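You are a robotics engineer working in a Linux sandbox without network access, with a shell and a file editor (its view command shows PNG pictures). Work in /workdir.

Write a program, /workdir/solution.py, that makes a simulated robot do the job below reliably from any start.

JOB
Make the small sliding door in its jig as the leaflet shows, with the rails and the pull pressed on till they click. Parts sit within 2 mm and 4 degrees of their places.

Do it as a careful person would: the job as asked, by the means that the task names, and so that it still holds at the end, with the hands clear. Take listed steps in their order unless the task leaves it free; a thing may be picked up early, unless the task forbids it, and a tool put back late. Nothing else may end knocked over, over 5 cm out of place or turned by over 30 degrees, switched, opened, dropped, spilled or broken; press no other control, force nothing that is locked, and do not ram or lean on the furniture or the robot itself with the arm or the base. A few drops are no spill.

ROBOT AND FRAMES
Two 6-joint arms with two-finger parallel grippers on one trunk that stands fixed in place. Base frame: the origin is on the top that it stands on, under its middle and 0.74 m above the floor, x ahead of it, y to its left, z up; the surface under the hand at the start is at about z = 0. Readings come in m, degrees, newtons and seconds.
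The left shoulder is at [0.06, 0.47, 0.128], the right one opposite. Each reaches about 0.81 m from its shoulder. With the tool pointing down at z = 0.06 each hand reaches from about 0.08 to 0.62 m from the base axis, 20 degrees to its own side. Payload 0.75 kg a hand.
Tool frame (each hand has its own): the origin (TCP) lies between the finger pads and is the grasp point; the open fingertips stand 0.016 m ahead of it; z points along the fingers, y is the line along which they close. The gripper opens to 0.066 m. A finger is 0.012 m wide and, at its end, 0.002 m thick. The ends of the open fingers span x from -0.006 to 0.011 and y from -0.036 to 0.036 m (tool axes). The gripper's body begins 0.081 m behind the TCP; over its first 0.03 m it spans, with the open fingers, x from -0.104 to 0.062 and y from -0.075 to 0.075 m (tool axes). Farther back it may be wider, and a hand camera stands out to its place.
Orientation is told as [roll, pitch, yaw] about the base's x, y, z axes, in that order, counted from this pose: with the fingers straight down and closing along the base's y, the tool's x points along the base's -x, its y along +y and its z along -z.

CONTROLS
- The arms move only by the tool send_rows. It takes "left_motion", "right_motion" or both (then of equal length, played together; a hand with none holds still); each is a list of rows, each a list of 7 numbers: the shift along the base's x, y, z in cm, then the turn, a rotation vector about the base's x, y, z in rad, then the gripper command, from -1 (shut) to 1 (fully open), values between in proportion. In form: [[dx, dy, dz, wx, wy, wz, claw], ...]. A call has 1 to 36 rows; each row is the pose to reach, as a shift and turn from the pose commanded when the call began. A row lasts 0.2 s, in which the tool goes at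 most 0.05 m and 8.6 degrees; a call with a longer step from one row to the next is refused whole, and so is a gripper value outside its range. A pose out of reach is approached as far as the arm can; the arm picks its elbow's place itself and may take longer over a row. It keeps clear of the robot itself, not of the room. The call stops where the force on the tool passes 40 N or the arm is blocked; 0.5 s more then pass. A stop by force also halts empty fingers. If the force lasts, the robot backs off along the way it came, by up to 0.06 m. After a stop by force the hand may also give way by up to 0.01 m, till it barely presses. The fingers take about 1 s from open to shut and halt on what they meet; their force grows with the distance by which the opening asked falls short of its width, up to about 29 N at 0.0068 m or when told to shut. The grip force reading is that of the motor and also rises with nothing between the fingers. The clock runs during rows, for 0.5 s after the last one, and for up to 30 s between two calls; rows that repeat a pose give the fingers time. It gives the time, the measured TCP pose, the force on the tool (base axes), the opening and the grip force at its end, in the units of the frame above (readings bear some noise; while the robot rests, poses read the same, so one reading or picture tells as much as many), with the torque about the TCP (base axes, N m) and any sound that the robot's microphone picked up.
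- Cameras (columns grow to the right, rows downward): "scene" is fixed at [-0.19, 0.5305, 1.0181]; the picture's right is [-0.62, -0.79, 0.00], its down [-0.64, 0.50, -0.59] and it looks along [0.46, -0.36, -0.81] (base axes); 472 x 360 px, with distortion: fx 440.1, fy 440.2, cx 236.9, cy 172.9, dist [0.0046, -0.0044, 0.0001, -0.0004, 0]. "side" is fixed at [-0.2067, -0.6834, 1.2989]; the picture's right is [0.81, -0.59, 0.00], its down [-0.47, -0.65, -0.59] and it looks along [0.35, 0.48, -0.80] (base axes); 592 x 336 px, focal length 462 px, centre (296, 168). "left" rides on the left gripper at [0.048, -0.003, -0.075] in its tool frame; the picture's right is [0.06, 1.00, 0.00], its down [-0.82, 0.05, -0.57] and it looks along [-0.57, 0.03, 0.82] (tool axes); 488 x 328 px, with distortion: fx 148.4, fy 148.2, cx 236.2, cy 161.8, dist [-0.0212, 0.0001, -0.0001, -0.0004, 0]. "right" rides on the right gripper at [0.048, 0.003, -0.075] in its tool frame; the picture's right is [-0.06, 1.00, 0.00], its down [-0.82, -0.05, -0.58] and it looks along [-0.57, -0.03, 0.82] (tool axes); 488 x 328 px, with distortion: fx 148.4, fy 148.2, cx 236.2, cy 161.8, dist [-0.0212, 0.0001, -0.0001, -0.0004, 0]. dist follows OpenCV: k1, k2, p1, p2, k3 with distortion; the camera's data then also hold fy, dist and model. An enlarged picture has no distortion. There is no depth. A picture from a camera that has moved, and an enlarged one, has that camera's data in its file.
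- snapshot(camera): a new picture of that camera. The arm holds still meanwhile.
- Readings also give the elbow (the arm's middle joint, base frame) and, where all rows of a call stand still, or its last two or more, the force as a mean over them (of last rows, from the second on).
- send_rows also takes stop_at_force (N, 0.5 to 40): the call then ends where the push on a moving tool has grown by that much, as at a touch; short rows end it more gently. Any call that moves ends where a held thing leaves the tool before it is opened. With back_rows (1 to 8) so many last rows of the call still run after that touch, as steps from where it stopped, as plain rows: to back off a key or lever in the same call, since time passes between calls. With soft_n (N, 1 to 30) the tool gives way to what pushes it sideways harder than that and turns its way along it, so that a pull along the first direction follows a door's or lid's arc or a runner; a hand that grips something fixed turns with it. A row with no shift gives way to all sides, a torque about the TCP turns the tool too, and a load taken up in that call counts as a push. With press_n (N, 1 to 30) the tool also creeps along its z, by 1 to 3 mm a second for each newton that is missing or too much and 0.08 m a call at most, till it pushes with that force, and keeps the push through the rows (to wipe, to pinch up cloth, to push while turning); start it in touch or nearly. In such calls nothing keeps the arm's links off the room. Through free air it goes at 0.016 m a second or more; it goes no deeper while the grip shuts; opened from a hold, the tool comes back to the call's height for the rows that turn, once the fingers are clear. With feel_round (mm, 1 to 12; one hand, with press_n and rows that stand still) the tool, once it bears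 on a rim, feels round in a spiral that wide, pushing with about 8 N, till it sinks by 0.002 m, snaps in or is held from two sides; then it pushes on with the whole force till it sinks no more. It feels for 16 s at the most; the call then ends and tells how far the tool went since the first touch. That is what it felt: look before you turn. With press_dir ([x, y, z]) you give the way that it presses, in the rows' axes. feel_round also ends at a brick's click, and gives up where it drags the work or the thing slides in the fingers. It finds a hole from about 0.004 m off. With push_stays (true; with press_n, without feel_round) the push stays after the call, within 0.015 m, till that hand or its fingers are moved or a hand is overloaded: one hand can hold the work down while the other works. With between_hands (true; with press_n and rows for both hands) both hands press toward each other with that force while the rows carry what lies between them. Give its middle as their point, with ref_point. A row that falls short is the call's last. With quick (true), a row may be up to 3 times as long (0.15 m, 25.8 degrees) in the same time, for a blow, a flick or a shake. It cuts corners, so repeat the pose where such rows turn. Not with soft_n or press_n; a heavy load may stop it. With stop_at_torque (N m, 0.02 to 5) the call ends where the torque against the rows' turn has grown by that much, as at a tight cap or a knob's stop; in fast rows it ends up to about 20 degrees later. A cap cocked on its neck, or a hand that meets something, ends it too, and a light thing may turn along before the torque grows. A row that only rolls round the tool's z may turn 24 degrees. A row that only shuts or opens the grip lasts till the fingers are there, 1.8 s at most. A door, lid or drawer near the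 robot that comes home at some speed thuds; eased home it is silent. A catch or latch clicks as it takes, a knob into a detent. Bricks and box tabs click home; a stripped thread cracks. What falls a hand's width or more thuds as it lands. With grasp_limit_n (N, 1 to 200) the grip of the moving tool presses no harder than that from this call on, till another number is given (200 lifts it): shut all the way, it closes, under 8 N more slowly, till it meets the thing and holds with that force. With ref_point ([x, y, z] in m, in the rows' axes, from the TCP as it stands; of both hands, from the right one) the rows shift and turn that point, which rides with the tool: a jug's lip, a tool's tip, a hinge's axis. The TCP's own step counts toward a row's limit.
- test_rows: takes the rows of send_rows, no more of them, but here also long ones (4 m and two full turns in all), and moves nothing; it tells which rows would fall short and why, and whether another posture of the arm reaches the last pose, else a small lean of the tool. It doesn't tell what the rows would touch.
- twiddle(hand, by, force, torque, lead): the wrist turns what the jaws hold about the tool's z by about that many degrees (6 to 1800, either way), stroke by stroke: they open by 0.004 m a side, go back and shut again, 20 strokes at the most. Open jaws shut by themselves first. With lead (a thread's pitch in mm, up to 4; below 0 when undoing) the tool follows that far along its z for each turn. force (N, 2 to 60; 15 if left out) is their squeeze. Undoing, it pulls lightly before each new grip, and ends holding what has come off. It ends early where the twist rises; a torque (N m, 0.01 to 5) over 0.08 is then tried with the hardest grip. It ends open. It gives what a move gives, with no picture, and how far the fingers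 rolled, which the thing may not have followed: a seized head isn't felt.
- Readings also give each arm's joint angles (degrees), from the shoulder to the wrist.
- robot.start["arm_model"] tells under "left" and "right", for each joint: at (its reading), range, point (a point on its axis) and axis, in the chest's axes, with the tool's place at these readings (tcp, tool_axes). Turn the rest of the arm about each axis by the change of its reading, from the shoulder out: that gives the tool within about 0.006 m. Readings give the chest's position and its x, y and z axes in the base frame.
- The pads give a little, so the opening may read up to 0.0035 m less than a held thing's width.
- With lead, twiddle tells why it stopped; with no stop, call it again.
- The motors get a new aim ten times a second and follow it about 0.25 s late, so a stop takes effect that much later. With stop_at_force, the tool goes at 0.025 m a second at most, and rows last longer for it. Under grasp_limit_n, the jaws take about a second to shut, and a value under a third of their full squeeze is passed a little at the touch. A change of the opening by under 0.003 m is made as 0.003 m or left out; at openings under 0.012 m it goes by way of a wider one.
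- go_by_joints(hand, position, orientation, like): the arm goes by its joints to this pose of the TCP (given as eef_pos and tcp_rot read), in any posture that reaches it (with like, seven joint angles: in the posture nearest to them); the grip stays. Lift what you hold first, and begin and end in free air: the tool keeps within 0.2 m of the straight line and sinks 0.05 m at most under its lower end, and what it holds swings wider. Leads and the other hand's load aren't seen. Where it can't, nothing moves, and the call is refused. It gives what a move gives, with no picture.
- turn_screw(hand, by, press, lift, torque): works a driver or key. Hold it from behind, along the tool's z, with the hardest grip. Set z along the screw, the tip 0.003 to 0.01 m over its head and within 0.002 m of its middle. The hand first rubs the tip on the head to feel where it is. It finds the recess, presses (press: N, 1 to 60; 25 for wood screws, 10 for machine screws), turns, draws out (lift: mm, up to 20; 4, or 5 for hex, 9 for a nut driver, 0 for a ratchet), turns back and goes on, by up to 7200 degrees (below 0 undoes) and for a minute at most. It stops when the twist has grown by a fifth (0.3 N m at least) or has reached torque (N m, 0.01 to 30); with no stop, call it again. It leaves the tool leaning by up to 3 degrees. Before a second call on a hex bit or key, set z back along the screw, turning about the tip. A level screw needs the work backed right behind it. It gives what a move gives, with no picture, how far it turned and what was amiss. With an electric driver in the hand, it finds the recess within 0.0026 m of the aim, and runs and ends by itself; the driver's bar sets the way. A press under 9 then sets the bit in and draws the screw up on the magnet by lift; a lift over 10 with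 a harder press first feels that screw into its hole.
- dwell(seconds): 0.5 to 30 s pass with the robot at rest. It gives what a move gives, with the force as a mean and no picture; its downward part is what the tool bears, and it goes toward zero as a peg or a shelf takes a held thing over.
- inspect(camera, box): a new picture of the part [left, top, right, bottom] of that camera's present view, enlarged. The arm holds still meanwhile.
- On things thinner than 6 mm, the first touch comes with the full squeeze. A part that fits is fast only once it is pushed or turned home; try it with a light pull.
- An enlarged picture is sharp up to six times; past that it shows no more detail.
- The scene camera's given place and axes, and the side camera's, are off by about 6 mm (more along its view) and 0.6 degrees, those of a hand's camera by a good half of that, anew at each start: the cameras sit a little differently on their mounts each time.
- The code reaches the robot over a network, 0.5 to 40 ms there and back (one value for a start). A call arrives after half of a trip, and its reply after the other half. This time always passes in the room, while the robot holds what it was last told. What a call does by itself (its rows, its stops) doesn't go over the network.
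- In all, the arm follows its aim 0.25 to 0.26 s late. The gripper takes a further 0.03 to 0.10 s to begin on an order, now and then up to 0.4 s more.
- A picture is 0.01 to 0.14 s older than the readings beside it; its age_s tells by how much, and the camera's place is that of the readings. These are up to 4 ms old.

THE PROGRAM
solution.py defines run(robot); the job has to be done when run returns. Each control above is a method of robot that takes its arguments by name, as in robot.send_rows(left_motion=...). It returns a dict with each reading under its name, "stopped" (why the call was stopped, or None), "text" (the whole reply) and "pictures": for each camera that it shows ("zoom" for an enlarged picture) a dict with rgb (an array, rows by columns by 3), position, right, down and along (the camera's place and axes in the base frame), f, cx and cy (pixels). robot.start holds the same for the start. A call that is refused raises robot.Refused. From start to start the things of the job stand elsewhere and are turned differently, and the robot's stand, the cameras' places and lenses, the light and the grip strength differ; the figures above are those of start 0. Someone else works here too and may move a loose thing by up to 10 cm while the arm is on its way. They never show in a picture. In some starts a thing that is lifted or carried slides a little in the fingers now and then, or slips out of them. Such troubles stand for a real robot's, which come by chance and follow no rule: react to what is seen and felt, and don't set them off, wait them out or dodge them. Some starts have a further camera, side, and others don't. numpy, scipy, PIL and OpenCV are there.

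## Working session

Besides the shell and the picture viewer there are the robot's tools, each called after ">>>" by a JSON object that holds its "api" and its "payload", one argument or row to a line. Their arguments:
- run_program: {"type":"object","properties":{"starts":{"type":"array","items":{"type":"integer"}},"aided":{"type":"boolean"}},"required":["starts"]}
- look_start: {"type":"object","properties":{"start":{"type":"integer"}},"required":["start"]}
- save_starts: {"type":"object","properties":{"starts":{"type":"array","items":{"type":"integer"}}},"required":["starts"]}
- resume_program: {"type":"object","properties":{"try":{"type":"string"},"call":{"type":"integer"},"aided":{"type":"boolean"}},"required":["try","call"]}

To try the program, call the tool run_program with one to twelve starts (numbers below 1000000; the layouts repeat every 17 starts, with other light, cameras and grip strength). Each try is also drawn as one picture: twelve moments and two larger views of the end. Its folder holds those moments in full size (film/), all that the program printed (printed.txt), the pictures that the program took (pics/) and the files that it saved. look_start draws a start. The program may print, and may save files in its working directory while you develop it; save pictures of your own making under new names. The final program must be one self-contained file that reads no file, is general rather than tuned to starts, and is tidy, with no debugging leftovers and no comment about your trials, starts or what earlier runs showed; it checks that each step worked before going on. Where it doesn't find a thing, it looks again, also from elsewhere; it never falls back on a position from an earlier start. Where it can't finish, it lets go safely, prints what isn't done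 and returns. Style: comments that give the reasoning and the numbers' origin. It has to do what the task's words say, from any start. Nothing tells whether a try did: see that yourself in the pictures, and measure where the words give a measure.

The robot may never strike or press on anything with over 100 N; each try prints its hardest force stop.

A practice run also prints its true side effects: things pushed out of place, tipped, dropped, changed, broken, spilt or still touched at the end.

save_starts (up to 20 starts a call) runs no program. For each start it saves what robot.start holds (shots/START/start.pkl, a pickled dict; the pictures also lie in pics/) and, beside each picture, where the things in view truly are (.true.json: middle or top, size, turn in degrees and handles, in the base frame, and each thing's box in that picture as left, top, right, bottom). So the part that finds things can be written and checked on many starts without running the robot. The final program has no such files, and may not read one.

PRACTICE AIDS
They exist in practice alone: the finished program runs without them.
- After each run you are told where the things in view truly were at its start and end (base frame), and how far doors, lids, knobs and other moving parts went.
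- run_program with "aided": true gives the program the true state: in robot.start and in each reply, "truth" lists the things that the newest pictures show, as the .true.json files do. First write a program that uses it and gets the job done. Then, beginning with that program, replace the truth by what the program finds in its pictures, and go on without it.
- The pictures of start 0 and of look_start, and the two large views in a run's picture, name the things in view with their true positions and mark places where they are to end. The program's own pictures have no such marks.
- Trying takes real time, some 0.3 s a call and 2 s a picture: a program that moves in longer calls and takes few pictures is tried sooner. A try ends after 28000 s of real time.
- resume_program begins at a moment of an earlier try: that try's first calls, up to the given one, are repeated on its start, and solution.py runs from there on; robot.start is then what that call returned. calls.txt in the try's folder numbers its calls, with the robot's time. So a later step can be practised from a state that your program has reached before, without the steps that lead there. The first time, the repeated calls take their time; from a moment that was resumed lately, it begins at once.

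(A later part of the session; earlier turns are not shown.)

```bash
cd /workdir; mkdir -p dev/old/v9 && cp dev/p[1-5]_*.py dev/old/v9/; ./S 030 | cut -c1-200; N=60 ./L 030_124
```

```text
103 (L1) 1132 968.6 s sen picks 9 felt 0 settle 5 | The door is assembled.
118 (L16) 883 787.0 s send picks 8 felt 0 settle 2 | The door is assembled.
121 (L2) 950 814.0 s send picks 9 felt 1 settle 3 | The door is assembled.
122 (L3) 1781 1869.5 s se picks 13 felt 10 settle 3 | Not done: pull.
     c151 p49 t154 TEXT text=stopped in row 9 (left hand): the held thing left the tool; the commanded pose is now the measured one
     c151 p49 t154 TROUBLE why=the red strip slipped out of the fingers T=red:225,67,26,-97,4
     c469 p119 t446 TEXT text=stopped in row 4 (left hand): the held thing left the tool; the commanded pose is now the measured one
     c469 p119 t446 TROUBLE why=the long rail slipped out of the fingers T=long:435,303,6,95,0
     c870 p189 t801 TEXT text=stopped in row 7 (right hand): the held thing left the tool; the commanded pose is now the measured one
     c870 p189 t801 TROUBLE why=the pull slipped out of the fingers T=brass:314,-493,7,137,180
     c944 p216 t887 TEXT text=stopped in row 9 (right hand): the held thing left the tool; the commanded pose is now the measured one
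123 (L4) 1259 1097.4 s se picks 10 felt 0 settle 7 | The door is assembled.
     c183 p46 t180 TEXT text=stopped in row 5 (left hand): the held thing left the tool; the commanded pose is now the measured one
     c183 p46 t180 TROUBLE why=the red strip slipped out of the fingers T=red:242,454,18,-91,0
124 (L5) 842 898.3 s send picks 1 felt 0 settle 0 | Not done: blue strip, red strip, long rail, long rail, short rail, short rail, p
     c74 p25 t82 TEXT text=stopped in row 6 (right hand): the held thing left the tool; the commanded pose is now the measured one
     c74 p25 t82 TROUBLE why=the right arm was stopped on its way T=blue:213,-418,18,-90,0
     c176 p49 t194 TROUBLE why=the hand can't get over the blue strip T=blue:213,-418,18,-90,0
     c280 p73 t304 TROUBLE why=the hand can't get over the blue strip T=blue:213,-418,18,-90,0
     c382 p97 t416 TROUBLE why=the hand can't get over the blue strip T=blue:213,-418,18,-90,0
     c533 p121 t560 TROUBLE why=the fingers can't get down beside the blue strip T=blue:213,-418,18,-90,0
     c636 p145 t672 TROUBLE why=the hand can't get over the blue strip T=blue:213,-418,18,-90,0
125 (L6) 1876 1906.2 s se picks 14 felt 15 settle 4 | Not done: pull.
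     c768 p156 t624 TEXT text=stopped in row 7 (left hand): the held thing left the tool; the commanded pose is now the measured one
     c768 p156 t624 TROUBLE why=the pull slipped out of the fingers T=short:280,159,24,-90,0
     c1210 p213 t1122 TROUBLE why=the pull isn't where it was expected T=brass:258,100,25,75,180
     c1420 p250 t1356 REFUSED why=row 11 goes too far
     c1420 p250 t1356 TROUBLE why=the robot refused test_rows: row 11 goes too far T=brass:267,108,25,90,180
     c1502 p280 t1452 TEXT text=stopped in row 1 (left hand): the held thing left the tool; the commanded pose is now the measured one
     c1502 p280 t1452 TROUBLE why=the pull slipped out of the fingers T=brass:280,99,25,109,180
126 (L7) 1132 1080.6 s se picks 11 felt 1 settle 2 | The door is assembled.
     c70 p28 t81 TEXT text=stopped in row 6 (right hand): the held thing left the tool; the commanded pose is now the measured one
     c70 p28 t81 TROUBLE why=the blue strip slipped out of the fingers T=blue:226,-187,18,-91,5
     c298 p94 t294 TROUBLE why=the long rail has moved T=long:116,227,6,74,0
     c367 p118 t388 TEXT text=stopped in row 5 (left hand): the held thing left the tool; the commanded pose is now the measured one
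     c367 p118 t388 TROUBLE why=the long rail slipped out of the fingers T=long:114,232,6,74,0
127 (L8) 856 758.4 s send picks 8 felt 1 settle 3 | The door is assembled.
128 (L9) 1018 899.5 s sen picks 8 felt 0 settle 3 | The door is assembled.
129 (L10) 1187 1079.5 s se picks 10 felt 1 settle 3 | The door is assembled.
     c477 p90 t423 TEXT text=stopped in row 7 (left hand): the held thing left the tool; the commanded pose is now the measured one
     c477 p90 t423 TROUBLE why=the long rail slipped out of the fingers T=long:424,359,6,-76,0
130 (L11) 1068 972.5 s sen picks 9 felt 1 settle 5 | The door is assembled.
     c406 p88 t360 TEXT text=stopped in row 6 (left hand): the held thing left the tool; the commanded pose is now the measured one
     c406 p88 t360 TROUBLE why=the long rail slipped out of the fingers T=long:277,310,6,-91,0
c30 p16 present of=b-0.00/r-0.00/l-0.00/l-0.00/s-0.00/s-0.00/p-0.05
c30 p16 leaflet at=[450.0 -171.0 0.0 0.0 0.0 4.0] door=[277.9 -79.3 0.0 0.0 0.0 89.9]
c31 p16 route straight=97.57 best=53.39 via=[301.2 -469.8 272.3]/[360.0 -450.0 272.3]/[215.9 -528.6 117.0]
c36 p19 notch hues=-0.2686/0.5698
c44 p19 plan kind=blue strip cost=2.613 arm=right at=[208.8 -416.3 16.0 -0.1 0.1 90.7] grip=[40.3 0.0 12.1 0.0 30.0 0.0] goal=[0.0 28.2 0.0] direct=True
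c44 p19 route straight=89.84 best=89.84 via=[214.2 -526.5 119.0]/[210.2 -528.1 117.0]
c48 p22 route straight=412.7 best=27.46 via=[210.6 -527.7 119.5]/[360.0 -450.0 119.5]/[208.7 -376.0 73.1]
c73 p25 gripped w=0.0551 miss=[-0.5 0.0 0.6 0.0 0.2 -0.1] tip=[30.5 0.1 -0.8]
c74 p25 TROUBLE why=the right arm was stopped on its way T=blue:213,-418,18,-90,0
c92 p32 fit what=jig_at good=False share=0.3151/0.3151 d=[0.5 -0.1 0.5 0.0 -0.1 0.0] found={jig:23/73}
c102 p37 present of=b-0.00/r-0.00/l-0.00/l-0.00/s-0.00/s-0.00/p-0.05
c102 p37 leaflet at=[450.0 -171.0 0.0 0.0 0.0 4.0] door=[277.0 -80.1 0.0 0.0 0.0 89.8]
c107 p40 route straight=373.9 best=327.3 via=[260.4 -496.4 120.5]/[360.0 -450.0 120.5]/[179.5 -537.8 117.0]
c112 p43 lies kind=blue strip at=[-336.9 68.5 16.0 0.0 0.1 0.1] T=blue:213,-418,18,-90,0
c112 p43 notch hues=-0.3232/0.5738
c113 p43 plan kind=blue strip cost=1.37 arm=right at=[207.1 -417.2 16.0 -0.0 0.1 89.9] grip=[21.7 0.0 13.1 0.0 15.0 0.0] goal=[0.0 28.2 0.0] direct=True
c113 p43 route straight=1312 best=244.3 via=[179.9 -537.6 116.8]/[360.0 -450.0 117.0]/[360.0 -450.0 117.0]/[207.1 -409.0 117.0]
c119 p46 route straight=47.63 best=19.21 via=[210.1 -409.5 118.9]/[290.0 -250.0 118.9]/[207.1 -395.8 75.3]
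c138 p49 TEXT text=right hand out of reach, approached as far as the arm can: row 1 (row 1: the arm would meet the robot's body; short by 0.003 m and 0.0 degrees)
c139 p49 TEXT text=right hand out of reach, approached as far as the arm can: row 1 (row 1: the arm would meet the robot's body; short by 0.004 m and 0.0 degrees)
c140 p49 TEXT text=right hand out of reach, approached as far as the arm can: row 1 (row 1: the arm would meet the robot's body; short by 0.003 m and 0.0 degrees)
c143 p49 TEXT text=right hand out of reach, approached as far as the arm can: row 1 (row 1: the arm would meet the robot's body; short by 0.003 m and 0.0 degrees)
c144 p49 TEXT text=right hand out of reach, approached as far as the arm can: row 1 (row 1: the arm would meet the robot's body; short by 0.004 m and 0.0 degrees)
c148 p49 TEXT text=right hand out of reach, approached as far as the arm can: row 1 (row 1: the arm would meet the robot's body; short by 0.004 m and 0.0 degrees)
c150 p49 TEXT text=right hand out of reach, approached as far as the arm can: row 1 (row 1: the arm would meet the robot's body; short by 0.003 m and 0.0 degrees)
c151 p49 TEXT text=right hand out of reach, approached as far as the arm can: row 1 (row 1: the arm would meet the robot's body; short by 0.003 m and 0.0 degrees)
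c152 p49 TEXT text=right hand out of reach, approached as far as the arm can: row 1 (row 1: the arm would meet the robot's body; short by 0.003 m and 0.0 degrees)
c157 p49 TEXT text=right hand out of reach, approached as far as the arm can: row 1 (row 1: the arm would meet the robot's body; short by 0.003 m and 0.0 degrees)
c176 p49 TROUBLE why=the hand can't get over the blue strip T=blue:213,-418,18,-90,0
c191 p55 fit what=jig_at good=False share=0.5641/0.5641 d=[-0.0 -0.6 -0.0 -0.0 0.0 -0.1] found={jig:22/39}
c204 p61 present of=b-0.00/r-0.00/l-0.00/l-0.00/s-0.00/s-0.00/p-0.03
c204 p61 leaflet at=[450.0 -174.0 0.0 0.0 0.0 5.3] door=[276.9 -80.6 0.0 0.0 0.0 89.8]
c205 p61 route straight=1.662 best=1.39 via=[306.9 -471.4 274.9]/[360.0 -450.0 274.9]/[259.0 -497.8 117.0]
c210 p64 route straight=418.5 best=370.8 via=[259.5 -497.0 121.0]/[360.0 -450.0 121.0]/[176.5 -537.8 117.0]
c215 p67 lies kind=blue strip at=[-337.0 68.2 16.0 0.0 0.0 0.1] T=blue:213,-418,18,-90,0
c215 p67 notch hues=-0.3219/0.5764
c217 p67 plan kind=blue strip cost=1.864 arm=right at=[207.0 -417.7 16.0 0.0 0.1 89.9] grip=[10.3 0.0 12.1 0.0 30.0 0.0] goal=[0.0 28.2 0.0] direct=True
c217 p67 route straight=1346 best=251.1 via=[178.8 -538.3 120.9]/[360.0 -450.0 120.9]/[360.0 -450.0 120.9]/[207.1 -409.5 117.0]
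c223 p70 route straight=54.63 best=9.612 via=[212.8 -407.8 119.4]/[290.0 -350.0 119.4]/[207.2 -407.7 73.1]
c235 p73 TEXT text=right hand out of reach, approached as far as the arm can: row 1 (row 1: the arm would meet the robot's body; short by 0.003 m and 0.0 degrees)
c236 p73 TEXT text=right hand out of reach, approached as far as the arm can: row 1 (row 1: the arm would meet the robot's body; short by 0.003 m and 0.0 degrees)
c237 p73 TEXT text=right hand out of reach, approached as far as the arm can: row 1 (row 1: the arm would meet the robot's body; short by 0.004 m and 0.0 degrees)
c238 p73 TEXT text=right hand out of reach, approached as far as the arm can: row 1 (row 1: the arm would meet the robot's body; short by 0.003 m and 0.0 degrees)
c239 p73 TEXT text=right hand out of reach, approached as far as the arm can: row 1 (row 1: the arm would meet the robot's body; short by 0.003 m and 0.0 degrees)
c242 p73 TEXT text=right hand out of reach, approached as far as the arm can: row 1 (row 1: the arm would meet the robot's body; short by 0.004 m and 0.0 degrees)
c244 p73 TEXT text=right hand out of reach, approached as far as the arm can: row 1 (row 1: the arm would meet the robot's body; short by 0.004 m and 0.0 degrees)
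c249 p73 TEXT text=right hand out of reach, approached as far as the arm can: row 1 (row 1: the arm would meet the robot's body; short by 0.003 m and 0.0 degrees)
c250 p73 TEXT text=right hand out of reach, approached as far as the arm can: row 1 (row 1: the arm would meet the robot's body; short by 0.003 m and 0.0 degrees)
c252 p73 TEXT text=right hand out of reach, approached as far as the arm can: row 1 (row 1: the arm would meet the robot's body; short by 0.004 m and 0.0 degrees)
c256 p73 TEXT text=right hand out of reach, approached as far as the arm can: row 1 (row 1: the arm would meet the robot's body; short by 0.003 m and 0.0 degrees)
c259 p73 TEXT text=right hand out of reach, approached as far as the arm can: row 1 (row 1: the arm would meet the robot's body; short by 0.003 m and 0.0 degrees)
c260 p73 TEXT text=right hand out of reach, approached as far as the arm can: row 1 (row 1: the arm would meet the robot's body; short by 0.004 m and 0.0 degrees)
c261 p73 TEXT text=right hand out of reach, approached as far as the arm can: row 1 (row 1: the arm would meet the robot's body; short by 0.004 m and 0.0 degrees)
c262 p73 TEXT text=right hand out of reach, approached as far as the arm can: row 1 (row 1: the arm would meet the robot's body; short by 0.003 m and 0.0 degrees)
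c264 p73 TEXT text=right hand out of reach, approached as far as the arm can: row 1 (row 1: the arm would meet the robot's body; short by 0.003 m and 0.0 degrees)
c266 p73 TEXT text=right hand out of reach, approached as far as the arm can: row 1 (row 1: the arm would meet the robot's body; short by 0.003 m and 0.0 degrees)
c267 p73 TEXT text=right hand out of reach, approached as far as the arm can: row 1 (row 1: the arm would meet the robot's body; short by 0.003 m and 0.0 degrees)
c268 p73 TEXT text=right hand out of reach, approached as far as the arm can: row 1 (row 1: the arm would meet the robot's body; short by 0.004 m and 0.0 degrees)
c272 p73 TEXT text=right hand out of reach, approached as far as the arm can: row 1 (row 1: the arm would meet the robot's body; short by 0.003 m and 0.0 degrees)
c274 p73 TEXT text=right hand out of reach, approached as far as the arm can: row 1 (row 1: the arm would meet the robot's body; short by 0.004 m and 0.0 degrees)
```

```bash
cd /workdir/dev; cat p3_belief.py; cat calls.py; cat rec2.py
```

```text
# ---------------------------------------------------------------- what is believed about the arms and the things

class Belief:
    """A Kalman filter over named blocks of six numbers."""

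    def __init__(self):
        self.mean, self.cov = {}, np.zeros((0, 0))

    def span(self, name):
        first = 6 * list(self.mean).index(name)
        return slice(first, first + 6)

    def renew(self, name, cov, keep=0.0):
        """Forgets a block, all but the share `keep`, and gives it the spread cov instead."""
        if name not in self.mean:
            self.mean[name], self.cov = np.zeros(6), np.pad(self.cov, (0, 6))
        self.scale(name, np.full(6, keep))
        self.loosen(name, (1 - keep ** 2) * cov)

    def scale(self, name, factors):
        self.mean[name] = self.mean[name] * factors
        self.cov[self.span(name)] *= factors[:, None]
        self.cov[:, self.span(name)] *= factors

    def loosen(self, name, cov):
        self.cov[self.span(name), self.span(name)] += cov

    def slopes(self, function, names):
        """How the pose function(mean) moves, in its own frame, with each number."""
        back, out = inv(function(self.mean)), np.zeros((6, len(self.cov)))
        for name in names:
            moved = np.array([back @ function({**self.mean, name: self.mean[name] + 1e-6 * d}) for d in np.eye(6)])
            out[:, self.span(name)] = moved[:, (0, 1, 2, 2, 0, 1), (3, 3, 3, 1, 2, 0)].T * 1e6
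        return out

    def predict(self, function, names):
        slopes = self.slopes(function, names)
        return function(self.mean), slopes @ self.cov @ slopes.T + spread(0.01, 0.01)

    def update(self, function, names, fit):
        """Takes in a fit of the pose function(mean); repeated, because the first corrections are degrees large."""
        before = now = np.concatenate(list(self.mean.values()))
        basis, slope = np.linalg.qr(fit.slope)
        for _ in range(3):
            rows = slope @ self.slopes(function, names)
            miss = basis.T @ fit.miss - slope @ to_vec(inv(fit.T) @ function(self.mean)) + rows @ (now - before)
            gain = self.cov @ rows.T @ np.linalg.inv(rows @ self.cov @ rows.T + np.eye(6))
            now = before + gain @ miss
            self.mean = dict(zip(self.mean, now.reshape(-1, 6)))
        rest = np.eye(len(now)) - gain @ rows
        self.cov = rest @ self.cov @ rest.T + gain @ gain.T


class Chain:
    """One arm's kinematics from robot.start["arm_model"]; its third entry is no joint."""

    JOINTS = [0, 1, 3, 4, 5, 6]

    def __init__(self, model, chest):
        self.axes, self.points, at = (np.array(model[key])[self.JOINTS] for key in ("axis", "point", "at"))
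        self.at, self.chest = at * DEG, pose(chest)
        self.tool = pose(model["tcp"], Rotation.from_matrix(np.transpose(model["tool_axes"])).as_rotvec())
        self.shoulder = self.points[1] + chest
        self.sign = np.sign(self.shoulder[1])  # the right arm is the left one's mirror image

    def links(self, angles):
        links = [self.chest]
        for axis, point, angle in zip(self.axes, self.points, angles - self.at):
            turn = pose(turn=axis * angle)
            turn[:3, 3] = point - turn[:3, :3] @ point
            links.append(links[-1] @ turn)
        return np.array(links[1:])

    def forward(self, angles):
        return self.links(angles)[-1] @ self.tool

    def swing(self, angles, turns):
        """The motion, in the base frame, that these turns of the joints give the hand."""
        return self.forward(angles + turns) @ inv(self.forward(angles))

    def jacobian(self, angles):
        links = self.links(angles)
        axes = np.einsum("jab,jb->ja", links[:, :3, :3], self.axes)
        points = np.einsum("jab,jb->ja", links[:, :3, :3], self.points) + links[:, :3, 3]
        return np.c_[np.cross(axes, (links[-1] @ self.tool)[:3, 3] - points), axes].T

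    def bearing(self, T):
        return np.arctan2(*(carry(T, WRIST) - self.shoulder)[1::-1])

    def roll(self, T):
        """About the last joint's angle for a tool that points down."""
        return wrap(heading_of(T) - self.bearing(T))

    def stretch(self, T):
        return np.linalg.norm(carry(T, WRIST) - self.shoulder)

    def inverse(self, goal):
        angles = np.array([-self.sign * self.bearing(goal), 0, 90 * DEG, 0, 90 * DEG, self.sign * self.roll(goal)])
        for _ in range(12):
            J = self.jacobian(angles)
            step = np.linalg.solve(J.T @ J + 1e-4 * np.eye(6), J.T @ gap(goal, self.forward(angles)))
            angles = angles + step / max(1, 2 * np.abs(step).max())
        return angles


# The hand in its tool frame. A hand's heading is the way that its camera looks, the tool's -x.
DOWN = np.diag([-1.0, 1, -1, 1])  # the tool pointing down with heading 0
WRIST = np.array([0, 0, -0.2])
TIP = np.array([2.7, 0, 16]) * MM  # between the fingertips
# Corners of a finger, y counted from its pad: tip front, tip back, tip outside, up the outside, up the back.
FINGER = np.array([[7.67, 0, 16.2], [-2.17, -0.1, 16], [7.68, 1.93, 16.18], [17.03, 22.03, -30.23],
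                   [-26.73, 6.76, -51.71]]) * MM
FULL_OPENING = 0.066
# Balls (x, y, z, radius) that cover the fingers, the gripper's body and the camera.
HAND_BALLS = np.array([[0, -30, -40, 30], [0, 30, -40, 30], [0, -55, -95, 30], [0, 55, -95, 30], [-80, 0, -100, 30],
                       [35, 0, -90, 30]]) * MM


def heading_of(T):
    return np.arctan2(-T[0, 1], T[1, 1])


def hand_pose(tip, heading, lean=0.0):
    """The tool with its fingertips at a point; a lean above 0 swings the hand over toward its heading."""
    return flat(*tip, heading) @ pose(turn=(0, lean, 0)) @ DOWN @ pose(-TIP)


def finger_edges(opening):
    front, back, outside, up_outside, up_back = FINGER
    lines = [(front, back, (0, -1, 0)), (outside, 0.2 * outside + 0.8 * up_outside, (0, 1, 1)),
             (back, 0.2 * back + 0.8 * up_back, (0, -1, 0))]
    return [Edge("finger", (line(a, b) + (0, opening / 2, 0)) * mirror, np.multiply(side, mirror), NOT_BLACK[0], 0.2)
            for mirror in ((1, 1, 1), (1, -1, 1)) for a, b, side in lines]


def blank_fingers(picture, mount, opening):
    outline = np.r_[FINGER[[3, 2, 0, 1, 4]], [[-0.03, 0.007, -0.085], [0.02, 0.06, -0.075], [0.017, 0.15, -0.03]]]
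    for mirror in ((1, 1, 1), (1, -1, 1)):
        uv = picture.project(carry(inv(mount), (outline + (0, opening / 2, 0)) * mirror)).round().astype(np.int32)
        cv2.fillPoly(picture.blind, [uv], 1)
        cv2.polylines(picture.blind, [uv], True, 1, int(3 + 0.025 * picture.f[0]))


class Posture:
    """An arm's readings at one moment, and where its tool and camera then truly were."""

    def __init__(self, side, chain, reply):
        self.side, self.chain = side, chain
        turn = Rotation.from_euler("xyz", reply[side + "_tcp_rot"], degrees=True).as_rotvec()
        self.read = pose(reply[side + "_eef_pos"], turn) @ DOWN
        self.angles = np.array(reply[side + "_joint angles"])[Chain.JOINTS] * DEG
        self.opening, self.force = reply[side + "_width"], np.array(reply[side + "_wrist_force"])
        self.rounding = inv(chain.forward(self.angles)) @ self.read
        jacobian = chain.jacobian(self.angles)
        self.levers = jacobian[2]  # a joint sags in proportion to the weight's lever on it
        self.push = np.r_[self.force, reply[side + "_moment"]] @ jacobian[:, 1] / self.levers[1]

    def tool(self, mean):
        angles = self.angles + mean[self.side, "joints"] + mean[self.side, "sag"] * self.levers
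        true = self.chain.forward(angles) @ self.rounding
        return from_vec(mean[self.side, "stand"]) @ true @ from_vec(mean[self.side, "play"])

    def camera(self, mean):
        return self.tool(mean) @ self.chain.mount @ from_vec(mean[self.side, "mount"])
"""python calls.py RUN from to side"""
import sys
from logs import *
L=[x for x in load('/workdir/runs/'+sys.argv[1].replace('_','_start')) if not x[0].startswith('note')];a=sys.argv[4]
I=lambda v,s=1:str(np.round(np.array(v)*s).astype(int).tolist()).replace(' ','')
for c in range(int(sys.argv[2]),int(sys.argv[3])+1):
    n,k,r=L[c]
    if n!='send_rows': print(c,n);continue
    m=k.get(a+'_motion') or [[0]*7]
    print(c,len(m),I(m[-1][:3],10),I(m[-1][3:6],57.3),'pos',I(r[a+'_eef_pos'],1000),'rot',I(r[a+'_tcp_rot']),'F',I(r[a+'_wrist_force']),'w',round(r[a+'_width']*1000),r.get('heard') or '')


import pickle as _pk, time as _tm
U = np.r_[[1000] * 3, [57.2958] * 3]
np.set_printoptions(precision=1, suppress=True, linewidth=250, floatmode='fixed')
_S = dict(call=0, pic=0, t=0)
_log = open('log.txt', 'w'); _f = open('log.pkl', 'wb')
def _fmt(v):
    if isinstance(v, np.ndarray): return '[' + ' '.join(f'{x:.1f}' for x in v.ravel()) + ']'
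    if isinstance(v, (float, np.floating)): return f'{v:.4g}'
    if isinstance(v, dict): return '{' + ' '.join(f'{k}:{_fmt(x)}' for k, x in sorted(v.items())) + '}'
    if isinstance(v, (list, tuple)): return '/'.join(map(_fmt, v))
    return str(v)
def note(name, fit=None, **kw):
    if name == 'seen': _S['kind'] = kw['kind']
    if fit is not None and hasattr(fit, 'probes'):
        p = fit.probes; uv = p.each(Picture.project, carry(fit.T, p.points))
        for n in np.unique(p.source):
            _pk.dump(('note:fit', dict(pic=_S['pic'] - len(p.pictures) + 1 + n, uv=uv[p.source == n], hit=fit.hit[p.source == n]), None), _f)
        kw['found'] = {str(n): (int(fit.hit[fit.names == n].sum()), int((fit.names == n).sum())) for n in set(fit.names)}
    if name in ('hover', 'touch', 'light', 'felt', 'twist', 'down', 'lies', 'pressed', 'DONE', 'held', 'TROUBLE') and 'moved' in _S: kw['T'] = _S['moved']
    print(f"c{_S['call']} p{_S['pic']} t{_S['t']:.0f} {name}", *(f'{k}={_fmt(v)}' for k, v in kw.items()), file=_log, flush=True)
def keep_map(t):
    np.save(f"map{_S['call']}.npy", t.colours.astype(np.float16))
class _Rec:
    def __init__(s, robot):
        s._r = robot; s.start = robot.start; s.Refused = robot.Refused; s._put('start', {}, robot.start)
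    def _put(s, name, kw, r):
        if isinstance(r, dict):
            r = dict(r); r['pictures'] = {c: {**p, 'rgb': cv2.imencode('.png', p['rgb'], [cv2.IMWRITE_PNG_COMPRESSION, 1])[1].tobytes()} for c, p in (r.get('pictures') or {}).items()}
        _pk.dump((name, kw, r), _f); _f.flush()
    def __getattr__(s, name):
        f = getattr(s._r, name)
        def call(**kw):
            _S['call'] += 1
            try: r = f(**kw)
            except s.Refused as e:
                s._put(name, kw, str(e)); note('REFUSED', why=str(e)); raise
            _S['pic'] += name in ('snapshot', 'inspect'); _S['t'] = r.get('time', _S['t'])
            s._put(name, kw, r)
            for t in r.get('truth') or []:
                if 'centre' not in t: continue
                key = f"{t['name'].split()[0]}:" + ','.join(str(round(v)) for v in (*np.multiply(t['centre'], 1000), t.get('yaw', 0), t.get('tilt', 0)))
                if key not in _S.get('last', {key}) and t['name'].split()[-1] == _S.get('kind', '').split(' ')[-1] and (key not in _S['ever'] or not r.get('pictures') and not _S['fresh']): _S['moved'] = key
                _S.setdefault('next', set()).add(key); _S.setdefault('ever', set()).add(key)
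            _S['last'], _S['next'], _S['fresh'] = _S.get('next', set()), set(), bool(r.get('pictures'))
            if name != 'send_rows' and r.get('heard'): note('HEARD', what=r['heard'], by=name)
            if name == 'send_rows':
                odd = [l for l in r['text'].split('\n') if l and not l.startswith(('left_', 'right_', 'chest', 'time', 'truth', 'stops so far')) and 'joints allow' not in l]
                if odd or r['stopped']: note('TEXT', text=' | '.join(odd)[:300])
            return r
        return call
def _wrap(name):
    f = getattr(Job, name)
    def g(s, arm, pictures, part=None, *more):
        n = arm.now
        _pk.dump(('note:state', dict(name=name, pic=_S['pic'], n=len(pictures), since=[p.since for p in pictures], more=more, side=arm.side, now={k: v for k, v in vars(n).items() if k != 'chain'}, mean=dict(s.belief.mean), cov=s.belief.cov,
                  anchor=s.anchor, fitted=[(k.name, T) for k, T in s.fitted], part=part and (part.kind.name, part.anchor, bool(part.holder))), None), _f)
        return f(s, arm, pictures, part, *more)
    setattr(Job, name, g)
_wrap('see_door'); _wrap('see_part')
_run = run
def run(robot):
    _run(_Rec(robot)); note('end', cpu=_tm.process_time())
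```

```bash
cd /workdir; K=' test | plan |TROUBLE' W=420 N=40 ./L 030_124 XXXX
```

```text
c37 p19 test n=2 room=0.005 reply=right hand would fall short: row 4, 6, 8 (row 4: the arm would meet the robot's body; short by 0.039 m and 0.0 degrees; another posture of the arm reaches the last pose)
c38 p19 test n=2 room=0.005 reply=right hand would fall short: row 3, 4, 6, 8 (row 3: the arm would meet the robot's body; short by 0.007 m and 0.0 degrees; another posture of the arm reaches the last pose)
c39 p19 test n=2 room=0.005 reply=right hand would fall short: row 4 (row 4: the arm would meet the robot's body; short by 0.014 m and 0.0 degrees; another posture of the arm reaches the last pose)
c40 p19 test n=2 room=0.005 reply=right hand would fall short: row 3, 4, 5, 6, 8, 10 (row 3: the arm would meet the robot's body; short by 0.009 m and 0.0 degrees; no clear posture reaches the last pose from here; it does with the tool turned by [-15.0, 0.0, 0.0] degrees about the base axes)
c41 p19 test n=2 room=0.005 reply=right hand would fall short: row 4, 6, 8 (row 4: the arm would meet the robot's body; short by 0.033 m and 0.0 degrees; no clear posture reaches the last pose from here; it does with the tool turned by [-15.0, 0.0, 0.0] degrees about the base axes)
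c42 p19 test n=2 room=0.005 reply=right hand would fall short: row 4 (row 4: the arm would meet the robot's body; short by 0.026 m and 0.0 degrees; another posture of the arm reaches the last pose)
c43 p19 test n=2 room=0.005 reply=right hand would fall short: row 3, 4, 5, 6, 8, 10 (row 3: the arm would meet the robot's body; short by 0.014 m and 0.0 degrees; no clear posture reaches the last pose from here; it does with the tool turned by [-15.0, 0.0, 0.0] degrees about the base axes)
c44 p19 test n=2 room=0.005 reply=every row is in reach
c44 p19 plan kind=blue strip cost=2.613 arm=right at=[208.8 -416.3 16.0 -0.1 0.1 90.7] grip=[40.3 0.0 12.1 0.0 30.0 0.0] goal=[0.0 28.2 0.0] direct=True
c74 p25 TROUBLE why=the right arm was stopped on its way T=blue:213,-418,18,-90,0
c113 p43 test n=2 room=0.005 reply=right hand would fall short: row 2, 3, 4, 5, 6, 7, 8, 9, 10 (row 2: the arm would meet the robot's body; short by 0.061 m and 5.0 degrees; another posture of the arm reaches the last pose)
c113 p43 plan kind=blue strip cost=1.37 arm=right at=[207.1 -417.2 16.0 -0.0 0.1 89.9] grip=[21.7 0.0 13.1 0.0 15.0 0.0] goal=[0.0 28.2 0.0] direct=True
c176 p49 TROUBLE why=the hand can't get over the blue strip T=blue:213,-418,18,-90,0
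c216 p67 test n=2 room=0.005 reply=right hand would fall short: row 4, 6, 8 (row 4: the arm would meet the robot's body; short by 0.039 m and 0.0 degrees; another posture of the arm reaches the last pose)
c217 p67 test n=2 room=0.005 reply=right hand would fall short: row 2, 3, 4, 5, 6, 7, 8, 9, 10 (row 2: the arm would meet the robot's body; short by 0.055 m and 10.0 degrees; another posture of the arm reaches the last pose)
c217 p67 plan kind=blue strip cost=1.864 arm=right at=[207.0 -417.7 16.0 0.0 0.1 89.9] grip=[10.3 0.0 12.1 0.0 30.0 0.0] goal=[0.0 28.2 0.0] direct=True
c280 p73 TROUBLE why=the hand can't get over the blue strip T=blue:213,-418,18,-90,0
c319 p91 test n=2 room=0.005 reply=right hand would fall short: row 2, 3, 4, 5, 6, 7, 8, 9, 10 (row 2: the arm would meet the robot's body; short by 0.057 m and 11.0 degrees; another posture of the arm reaches the last pose)
c319 p91 plan kind=blue strip cost=1.603 arm=right at=[207.0 -418.2 16.0 0.0 0.1 89.8] grip=[10.3 0.0 12.1 0.0 30.0 0.0] goal=[0.0 28.2 0.0] direct=True
c382 p97 TROUBLE why=the hand can't get over the blue strip T=blue:213,-418,18,-90,0
c421 p115 test n=2 room=0.005 reply=right hand would fall short: row 4 (row 4: the arm would meet the robot's body; short by 0.018 m and 0.0 degrees; another posture of the arm reaches the last pose)
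c422 p115 test n=2 room=0.005 reply=right hand would fall short: row 2, 3, 4, 5, 6, 7, 8, 9, 10 (row 2: the arm would meet the robot's body; short by 0.055 m and 4.0 degrees; no clear posture reaches the last pose from here; it does with the tool turned by [-15.0, 0.0, 0.0] degrees about the base axes)
c422 p115 plan kind=blue strip cost=2.737 arm=right at=[206.7 -418.3 16.0 -0.0 0.1 89.8] grip=[21.7 0.0 13.1 0.0 15.0 0.0] goal=[0.0 28.2 0.0] direct=True
c533 p121 TROUBLE why=the fingers can't get down beside the blue strip T=blue:213,-418,18,-90,0
c574 p139 test n=2 room=0.005 reply=right hand would fall short: row 2, 3, 4, 5, 6, 7, 8, 9, 10 (row 2: the arm would meet the robot's body; short by 0.055 m and 13.0 degrees; no clear posture reaches the last pose from here; it does with the tool turned by [0.0, 13.0, -7.0] degrees about the base axes)
c574 p139 plan kind=blue strip cost=5.132 arm=right at=[206.4 -418.8 16.0 -0.0 0.1 89.8] grip=[-19.7 0.0 12.1 0.0 30.0 0.0] goal=[0.0 28.2 0.0] direct=True
c636 p145 TROUBLE why=the hand can't get over the blue strip T=blue:213,-418,18,-90,0
c675 p163 test n=2 room=0.005 reply=right hand would fall short: row 2, 3, 4, 5, 6, 7, 8, 9, 10 (row 2: the arm would meet the robot's body; short by 0.064 m and 14.0 degrees; no clear posture reaches the last pose from here; it does with the tool turned by [-11.0, 9.0, -5.0] degrees about the base axes)
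c675 p163 plan kind=blue strip cost=4.95 arm=right at=[206.2 -419.0 16.0 -0.0 0.1 89.8] grip=[-4.7 0.0 12.1 0.0 30.0 0.0] goal=[0.0 28.2 0.0] direct=True
c737 p169 TROUBLE why=the hand can't get over the blue strip T=blue:213,-418,18,-90,0
c776 p187 test n=2 room=0.005 reply=right hand would fall short: row 2, 3, 4, 5, 6, 7, 8, 9, 10 (row 2: the arm would meet the robot's body; short by 0.062 m and 13.0 degrees; no clear posture reaches the last pose from here; it does with the tool turned by [-11.0, 9.0, -5.0] degrees about the base axes)
c776 p187 plan kind=blue strip cost=4.001 arm=right at=[206.2 -419.3 16.0 -0.0 0.1 89.8] grip=[-4.7 0.0 12.1 0.0 30.0 0.0] goal=[0.0 28.2 0.0] direct=True
c838 p193 TROUBLE why=the hand can't get over the blue strip T=blue:213,-418,18,-90,0
```

```bash
cd /workdir/dev; python3 calls.py 030_124 120 142 right; K=' steer ' W=200 N=75 ../L 030_124 XXXX | grep -E '^c1[23]' | head -20
```

```text
120 8 [79,161,0] [-14,1,0] pos [291,-245,117] rot [0,13,90] F [-4,-3,-1] w 66 
121 8 [-82,-146,-44] [0,0,0] pos [211,-390,76] rot [0,14,90] F [3,4,2] w 66 
122 3 [0,0,-7] [0,0,0] pos [212,-390,72] rot [-1,13,90] F [1,1,3] w 66 
123 inspect
124 inspect
125 snapshot
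126 3 [0,0,0] [0,0,0] pos [212,-390,72] rot [-1,13,90] F [0,1,2] w 66 
127 1 [-1,0,-3] [0,0,0] pos [211,-390,69] rot [-1,13,90] F [1,0,3] w 66 
128 1 [-1,0,-3] [0,0,0] pos [210,-391,66] rot [-1,13,90] F [1,0,4] w 66 
129 1 [0,0,-3] [0,0,0] pos [210,-390,63] rot [-1,13,90] F [0,1,2] w 66 
130 1 [0,0,-3] [0,0,0] pos [210,-390,60] rot [-1,13,90] F [1,1,2] w 66 
131 1 [0,0,-3] [0,0,0] pos [210,-390,57] rot [-1,13,90] F [1,0,2] w 66 
132 1 [0,0,-3] [0,0,0] pos [210,-390,53] rot [-1,13,90] F [1,0,3] w 66 
133 1 [0,-1,-3] [0,0,0] pos [210,-390,53] rot [-1,13,90] F [0,1,2] w 66 
134 1 [0,0,-3] [0,0,0] pos [210,-390,53] rot [-1,13,90] F [0,0,2] w 66 
135 1 [0,0,-3] [0,0,0] pos [210,-390,53] rot [-1,13,90] F [0,1,2] w 66 
136 1 [0,0,-3] [0,0,0] pos [210,-390,52] rot [-1,13,90] F [0,1,4] w 66 
137 1 [0,0,-3] [0,0,0] pos [210,-390,52] rot [-1,13,90] F [-1,0,3] w 66 
138 1 [0,0,-3] [0,0,0] pos [210,-390,52] rot [-1,13,90] F [0,0,1] w 66 
139 1 [0,0,-3] [0,0,0] pos [210,-390,52] rot [-1,13,90] F [0,0,2] w 66 
140 1 [0,0,-3] [0,0,0] pos [209,-390,52] rot [-1,13,90] F [0,0,2] w 66 
141 1 [0,0,-3] [0,0,0] pos [209,-390,52] rot [-1,13,90] F [0,1,2] w 66 
142 1 [0,0,-3] [0,0,0] pos [209,-391,52] rot [-1,13,90] F [0,1,2] w 66 
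c126 p49 steer miss=[-1.5 -0.4 -28.1 0.1 0.3 -0.2] push=1.53 lag=[1.2 0.2 3.2 -0.0 -0.3 0.1]
c127 p49 steer miss=[-0.8 -0.2 -25.4 0.0 0.3 -0.1] push=1.859 lag=[1.5 0.3 3.5 0.0 -0.4 0.1]
c128 p49 steer miss=[0.1 0.2 -22.4 0.1 0.2 0.0] push=3.225 lag=[1.2 0.1 3.5 -0.1 -0.5 0.1]
c129 p49 steer miss=[-0.2 -0.4 -19.0 0.0 0.1 0.1] push=2.018 lag=[1.4 0.6 3.1 -0.0 -0.5 0.0]
c130 p49 steer miss=[0.2 -0.2 -16.2 0.0 0.2 0.0] push=2.095 lag=[1.1 0.6 3.3 -0.0 -0.5 0.0]
c131 p49 steer miss=[0.1 -0.6 -13.5 0.0 -0.0 0.1] push=1.239 lag=[1.1 1.2 3.5 -0.0 -0.4 -0.1]
c132 p49 steer miss=[0.0 -0.8 -9.6 -0.0 -0.0 -0.1] push=2.234 lag=[1.0 1.8 2.6 -0.0 -0.4 0.1]
c133 p49 steer miss=[0.1 -0.7 -9.4 -0.0 -0.0 -0.1] push=1.587 lag=[0.9 2.2 5.4 -0.0 -0.4 0.2]
c134 p49 steer miss=[0.2 -0.6 -9.3 -0.0 -0.0 -0.1] push=1.359 lag=[0.7 2.6 8.3 -0.0 -0.3 0.2]
c135 p49 steer miss=[0.3 -0.5 -9.3 -0.0 -0.0 -0.1] push=1.526 lag=[0.5 2.9 11.3 -0.0 -0.3 0.3]
c136 p49 steer miss=[0.2 -0.5 -8.6 -0.0 -0.0 -0.1] push=2.968 lag=[0.3 3.3 13.6 -0.0 -0.3 0.4]
c137 p49 steer miss=[0.3 -0.4 -8.5 -0.0 -0.0 -0.1] push=1.95 lag=[0.1 3.5 16.5 -0.0 -0.3 0.4]
c138 p49 steer miss=[0.4 -0.3 -8.4 -0.0 -0.0 -0.1] push=0.8536 lag=[0.0 0.0 0.0 0.0 0.0 0.0]
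c139 p49 steer miss=[0.4 -0.2 -8.3 -0.0 -0.0 -0.1] push=0.59 lag=[0.0 0.0 0.0 0.0 0.0 0.0]
```

```bash
cd /workdir; cat runs/030*/log.txt | grep ' test ' | grep -v 'every row' | sed 's/.*room=/room=/' | cut -c1-110 | sort | uniq -c | sort -rn | head -20; cat runs/030*/log.txt | grep ' present ' | grep 'p+' | cut -c1-120; cd dev; python3 feels.py 030 2>&1 | cut -c1-260
```

```text
      7 room=0.005 reply=right hand would fall short: row 2, 3, 4, 5, 6, 7, 8, 9, 10 (row 2: the arm would meet the ro
      4 room=0.005 reply=left hand would fall short: row 4, 6 (row 4: the arm would meet the robot's body; short by 0.
      3 room=0.005 reply=right hand would fall short: row 4, 6, 8 (row 4: the arm would meet the robot's body; short b
      2 room=0.005 reply=right hand would fall short: row 4 (row 4: the arm would meet the robot's body; short by 0.01
      2 room=0.005 reply=right hand would fall short: row 3, 4, 5, 6, 8, 10 (row 3: the arm would meet the robot's bod
      2 room=0.005 reply=left hand would fall short: row 5, 6, 7, 8, 9, 10, 11, 12, 13 (row 5: joint 6 at its end (1 i
      1 room=0.005 reply=right hand would fall short: row 9 (row 9: the arm would meet the robot's body; short by 0.02
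      1 room=0.005 reply=right hand would fall short: row 4, 8 (row 4: the arm would meet the robot's body; short by 0
      1 room=0.005 reply=right hand would fall short: row 4, 6, 7, 8 (row 4: the arm would meet the robot's body; shor
      1 room=0.005 reply=right hand would fall short: row 4 (row 4: the arm would meet the robot's body; short by 0.02
      1 room=0.005 reply=right hand would fall short: row 3, 4, 6, 8 (row 3: the arm would meet the robot's body; shor
      1 room=0.005 reply=right hand would fall short: row 3, 4, 6, 7, 8 (row 3: the arm would meet the robot's body; s
      1 room=0.005 reply=left hand would fall short: row 6, 7, 8, 9, 10, 11, 12, 13 (row 6: joint 6 at its end (1 is a
      1 room=0.005 reply=left hand would fall short: row 6 (row 6: the arm would meet the robot's body; short by 0.004
      1 room=0.005 reply=left hand would fall short: row 4, 5, 6, 7, 8, 9, 10, 11, 12, 13 (row 4: joint 6 at its end (
c1131 p198 t965 present of=b+0.97/r+0.80/l+1.00/l+0.91/s+1.00/s+1.00/p+0.89
c882 p162 t784 present of=b+0.98/r+0.79/l+1.00/l+0.91/s+1.00/s+1.00/p+0.84
c949 p183 t811 present of=b+0.99/r+0.79/l+1.00/l+0.93/s+1.00/s+1.00/p+0.83
c1258 p234 t1094 present of=b+0.99/r+0.79/l+1.00/l+0.94/s+1.00/s+1.00/p+0.88
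c1131 p255 t1077 present of=b+0.99/r+0.77/l+1.00/l+0.95/s+1.00/s+1.00/p+0.84
c855 p168 t755 present of=b+0.99/r+0.77/l+1.00/l+0.91/s+1.00/s+1.00/p+0.68
c1017 p170 t896 present of=b+0.98/r+0.78/l+1.00/l+0.91/s+1.00/s+1.00/p+0.81
c1186 p209 t1076 present of=b+0.99/r+0.78/l+1.00/l+0.95/s+0.99/s+1.00/p+0.85
c1067 p209 t969 present of=b+0.98/r+0.78/l+1.00/l+0.93/s+1.00/s+1.00/p+0.85
030_121 493:0[1,1,4]
030_122 660:1[0,0,2] 1114:2[6,-9,8] 1126:2[6,-7,8] 1139:2[6,-10,9] 1374:2[4,-10,9] 1387:2[8,-7,9] 1406:0[-1,2,1] 1564:2[-7,9,11] 1584:2[-3,-3,7] 1593:2[5,-8,9]
030_125 917:2[4,-8,10] 927:0[0,-1,4] 936:2[5,-9,8] 1004:0[1,0,2] 1011:2[7,-7,7] 1024:2[8,-5,8] 1155:2[4,-8,7] 1162:2[4,-8,8] 1171:0[1,-2,5] 1355:2[3,-6,11] 1366:0[-1,0,1] 1377:2[6,-8,9] 1748:2[4,-8,8] 1756:2[7,-8,8] 1765:2[3,-6,8]
030_126 878:1[0,-1,4]
030_127 522:2[-4,-6,10]
030_129 926:2[-1,4,8]
030_130 1014:0[-1,1,5]
0 7 the  tool went since the first touch: [#, #, #] stopped in row # ( hand): it sank and bears again, or is held from two sides; the commanded pose is now the measured one
1 2 the  tool went since the first touch: [#, #, #] heard: snap stopped in row # ( hand): it sank and bears again, or is held from two sides; the commanded pose is now the measured one
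2 21 the  tool went since the first touch: [#, #, #]
release jump/force pct [[0.5, 1.6], [1.6700000000000017, 4.4700000000000015], [4.881000000000003, 10.781000000000002]]
[(4.5, 9.4, '030_start123', 330), (4.7, 3.6, '030_start125', 99), (4.8, 3.6, '030_start122', 1344), (4.8, 4.2, '030_start121', 870), (5.1, 10.7, '030_start129', 142), (5.3, 7.5, '030_start103', 267)]
```

```bash
cd /workdir; N=2000 W=190 ./L 030_122 ' steer | fit .*good=True| test | sink | align | route | leaflet | relax ' | awk -F'[c ]' '$2>=800' | head -70
```

```text
c821 p180 TEXT text=heard: snap
c821 p180 pressed at=[0.1 -0.3 8.7] push=19.43 k=True T=short:281,-170,24,-90,0
c834 p180 DONE kind=short rail T=short:282,110,24,90,0
c834 p180 seen kind=pull at=[73.9 369.0 -477.0 96.9]
c840 p183 plan kind=pull cost=4.063 arm=right at=[369.0 -480.0 0.1 -0.0 0.0 96.9] grip=[-1.9 -1.9 20.5 -0.0 -0.0 -135.0] goal=[30.8 0.0 90.0] direct=False
c869 p189 gripped w=0.038 miss=[0.7 0.3 -0.5 -0.0 -0.1 0.0] tip=[-0.7 -0.3 5.0]
c870 p189 TEXT text=stopped in row 7 (right hand): the held thing left the tool; the commanded pose is now the measured one
c870 p189 TROUBLE why=the pull slipped out of the fingers T=brass:314,-493,7,137,180
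c897 p201 present of=b+1.00/r+0.79/l+1.00/l+0.90/s+1.00/s+1.00/p-0.01
c897 p201 seen kind=pull at=[70.3 318.0 -486.0 110.8]/[26.4 -24.0 618.0 110.8]
c906 p207 fit what=where good=False share=0/0.7681 d=[-4.3 -0.8 -8.1 -1.6 2.0 0.0] found={cup:0/16 side:53/53}
c906 p207 lies kind=pull at=[-462.3 -32.7 -8.0 -1.9 1.7 20.0] T=brass:314,-493,7,137,180
c907 p207 plan kind=pull cost=4.036 arm=right at=[320.3 -489.7 -8.0 -3.0 -0.2 110.8] grip=[-1.9 -1.9 20.5 -0.0 -0.0 -135.0] goal=[31.5 0.0 90.0] direct=False
c939 p213 gripped w=0.038 miss=[-0.2 -0.3 -4.1 0.2 -0.2 0.0] tip=[0.2 0.4 8.6]
c943 p216 held tip=[-0.4 -0.5 9.8] turn=[0.1 0.0 135.0] T=brass:308,-491,73,138,179
c944 p216 TEXT text=stopped in row 9 (right hand): the held thing left the tool; the commanded pose is now the measured one
c944 p216 TROUBLE why=the pull slipped out of the fingers T=brass:298,-320,7,169,180
c971 p228 present of=b+1.00/r+0.79/l+1.00/l+0.89/s+1.00/s+1.00/p-0.01
c971 p228 seen kind=pull at=[84.5 300.0 -315.0 124.6]/[38.3 -36.0 612.0 55.4]
c980 p234 fit what=where good=False share=0/0.6571 d=[-3.7 -0.5 -8.2 -2.3 4.1 -0.0] found={cup:0/16 side:46/54}
c980 p234 lies kind=pull at=[-290.3 -17.0 -8.1 -3.4 3.3 33.8] T=brass:298,-320,7,169,180
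c981 p234 plan kind=pull cost=4.135 arm=right at=[302.4 -317.7 -8.1 -5.7 -0.1 124.5] grip=[1.9 -1.9 20.5 0.0 0.0 -45.0] goal=[31.5 0.0 45.0] direct=False
c1010 p240 gripped w=0.0387 miss=[-0.1 0.4 -3.5 0.3 0.0 -0.4] tip=[0.1 -0.4 8.0]
c1014 p243 held tip=[-0.2 0.0 9.7] turn=[1.2 -1.1 44.6] T=brass:295,-323,71,169,179
c1019 p246 held tip=[-0.4 -0.0 7.8] turn=[1.4 -0.9 44.6] T=brass:264,63,66,-90,178
c1034 p246 hover d=[-1.2 -0.9 6.0 -0.7 0.5 -0.1] T=brass:282,67,37,-90,179
c1041 p246 touch d=[0.6 -1.3 -0.5 -0.4 -0.3 -0.1] push=0.1574 T=brass:281,66,31,-90,178
c1049 p246 down d=[1.1 -0.2 4.9 -0.0 -0.9 -0.1] push=8.352 k=False T=brass:281,65,25,-90,178
c1114 p247 TEXT text=the left tool went since the first touch: [-0.0063, 0.0024, 0.0001]
c1114 p247 felt F=[6.5 -9.4 8.3] k=False T=brass:280,61,25,-90,180
c1126 p247 TEXT text=the left tool went since the first touch: [-0.0163, 0.0028, -0.0001]
c1126 p247 felt F=[6.5 -7.0 8.0] k=False T=brass:268,63,25,-90,180
c1139 p247 TEXT text=the left tool went since the first touch: [-0.01, 0.0042, -0.0001]
c1139 p247 felt F=[5.5 -10.0 8.7] k=False T=brass:268,62,25,-89,180
c1158 p247 pressed at=[24.2 -40.6 7.3] push=31.32 k=False T=brass:268,62,25,-89,179
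c1189 p253 fit what=where good=False share=0.4714/0.4714 d=[12.7 -7.7 3.1 -9.2 0.2 0.1] found={cup:2/13 side:31/57}
c1189 p253 lies kind=pull at=[95.4 -1.1 9.8 0.0 0.0 134.7] T=brass:268,62,25,-89,180
c1189 p253 TROUBLE why=the pull isn't where it was expected T=brass:268,62,25,-89,180
c1194 p253 TEXT text=right hand out of reach, approached as far as the arm can: row 4 (row 4: joint 5 at its end (1 is at the shoulder); short by 0.007 m and 5.0 degrees)
c1218 p265 present of=b+0.86/r+0.79/l+1.00/l+0.94/s+1.00/s+1.00/p-0.49
c1218 p265 seen kind=pull at=[83.4 270.0 66.0 166.2]
c1226 p271 fit what=where good=False share=0.3929/0.642 d=[2.0 2.3 -9.1 -2.3 2.5 -0.0] found={cup:0/18 side:52/63}
c1226 p271 lies kind=pull at=[92.7 11.9 8.9 -3.6 0.6 74.9] T=brass:268,62,25,-89,180
c1227 p271 plan kind=pull cost=0.2552 arm=left at=[267.5 64.3 8.9 -4.0 -2.9 166.1] grip=[2.7 0.0 20.5 0.0 0.0 0.0] goal=[95.1 0.0 90.0] direct=True
c1232 p274 fit what=where good=False share=0.4872/0.4872 d=[0.7 1.1 2.0 1.2 -3.1 -0.4] found={cup:1/9 side:18/30}
c1232 p274 TROUBLE why=the pull isn't where it was expected T=brass:268,62,25,-89,180
c1261 p286 present of=b+0.85/r+0.80/l+1.00/l+0.92/s+0.99/s+1.00/p-0.49
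c1261 p286 seen kind=pull at=[85.2 270.0 63.0 13.8]
c1269 p292 fit what=where good=False share=0.325/0.641 d=[-2.0 1.7 -9.1 -0.5 -5.1 -0.0] found={cup:2/18 side:48/60}
c1269 p292 lies kind=pull at=[92.6 11.8 8.9 -3.9 -3.9 -77.3] T=brass:268,62,25,-89,180
c1270 p292 plan kind=pull cost=0.8749 arm=left at=[267.7 64.2 8.9 0.1 -5.1 13.8] grip=[2.7 0.0 20.5 0.0 0.0 0.0] goal=[95.1 0.0 -135.0] direct=True
c1296 p298 gripped w=0.0377 miss=[-1.2 0.3 -5.1 0.4 0.0 -0.2] tip=[1.2 -0.2 9.6]
c1300 p301 held tip=[0.3 -0.2 11.3] turn=[0.4 2.1 -0.2] T=brass:266,66,65,-90,178
c1305 p304 held tip=[-0.1 -0.2 10.5] turn=[1.5 3.7 -0.2] T=brass:294,50,79,-148,176
c1330 p304 hover d=[1.0 -0.4 5.2 -0.2 -0.7 0.2] T=brass:279,64,39,-148,179
c1335 p304 touch d=[0.3 0.7 -0.5 0.3 -0.2 0.0] push=0.2595 T=brass:280,66,34,-148,178
c1343 p304 down d=[-1.6 1.7 1.7 0.6 0.8 0.1] push=3.218 k=False T=brass:279,67,25,-148,179
c1374 p305 TEXT text=the left tool went since the first touch: [-0.014, -0.0068, 0.0]
c1374 p305 felt F=[4.1 -9.7 8.8] k=False T=brass:267,59,25,-148,180
c1387 p305 TEXT text=the left tool went since the first touch: [-0.0052, 0.0014, 0.0]
c1387 p305 felt F=[8.0 -7.1 8.7] k=False T=brass:269,57,25,-146,180
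c1406 p305 TEXT text=the left tool went since the first touch: [-0.0062, 0.0042, -0.0098] | stopped in row 3 (left hand): it sank and bears again, or is held from two sides; the commanded po
c1406 p305 felt F=[-0.7 2.4 0.8] k=False T=brass:263,55,25,-146,180
c1421 p305 pressed at=[-24.0 -25.2 12.0] push=32.29 k=False T=brass:264,55,25,-146,180
c1448 p311 lies kind=pull at=[86.5 16.7 9.5 -1.8 -1.1 -134.8] T=brass:264,55,25,-146,180
c1449 p311 plan kind=pull cost=0.3461 arm=left at=[265.3 59.4 9.5 -0.4 -1.6 -43.8] grip=[1.9 -1.9 20.5 0.0 0.0 -45.0] goal=[95.1 0.0 -135.0] direct=True
c1453 p314 fit what=where good=False share=0.475/0.675 d=[-0.7 -1.4 0.3 -0.5 -0.1 -0.1] found={cup:2/9 side:25/31}
c1486 p317 gripped w=0.0387 miss=[-2.1 -2.9 -4.6 0.1 0.3 -0.1] tip=[2.1 2.9 9.1]
c1490 p320 held tip=[-0.3 0.5 9.3] turn=[-0.0 0.9 44.9] T=brass:262,57,65,-147,179
c1495 p323 held tip=[-0.2 0.4 8.8] turn=[-0.2 2.1 44.9] T=brass:280,44,78,-146,179
```

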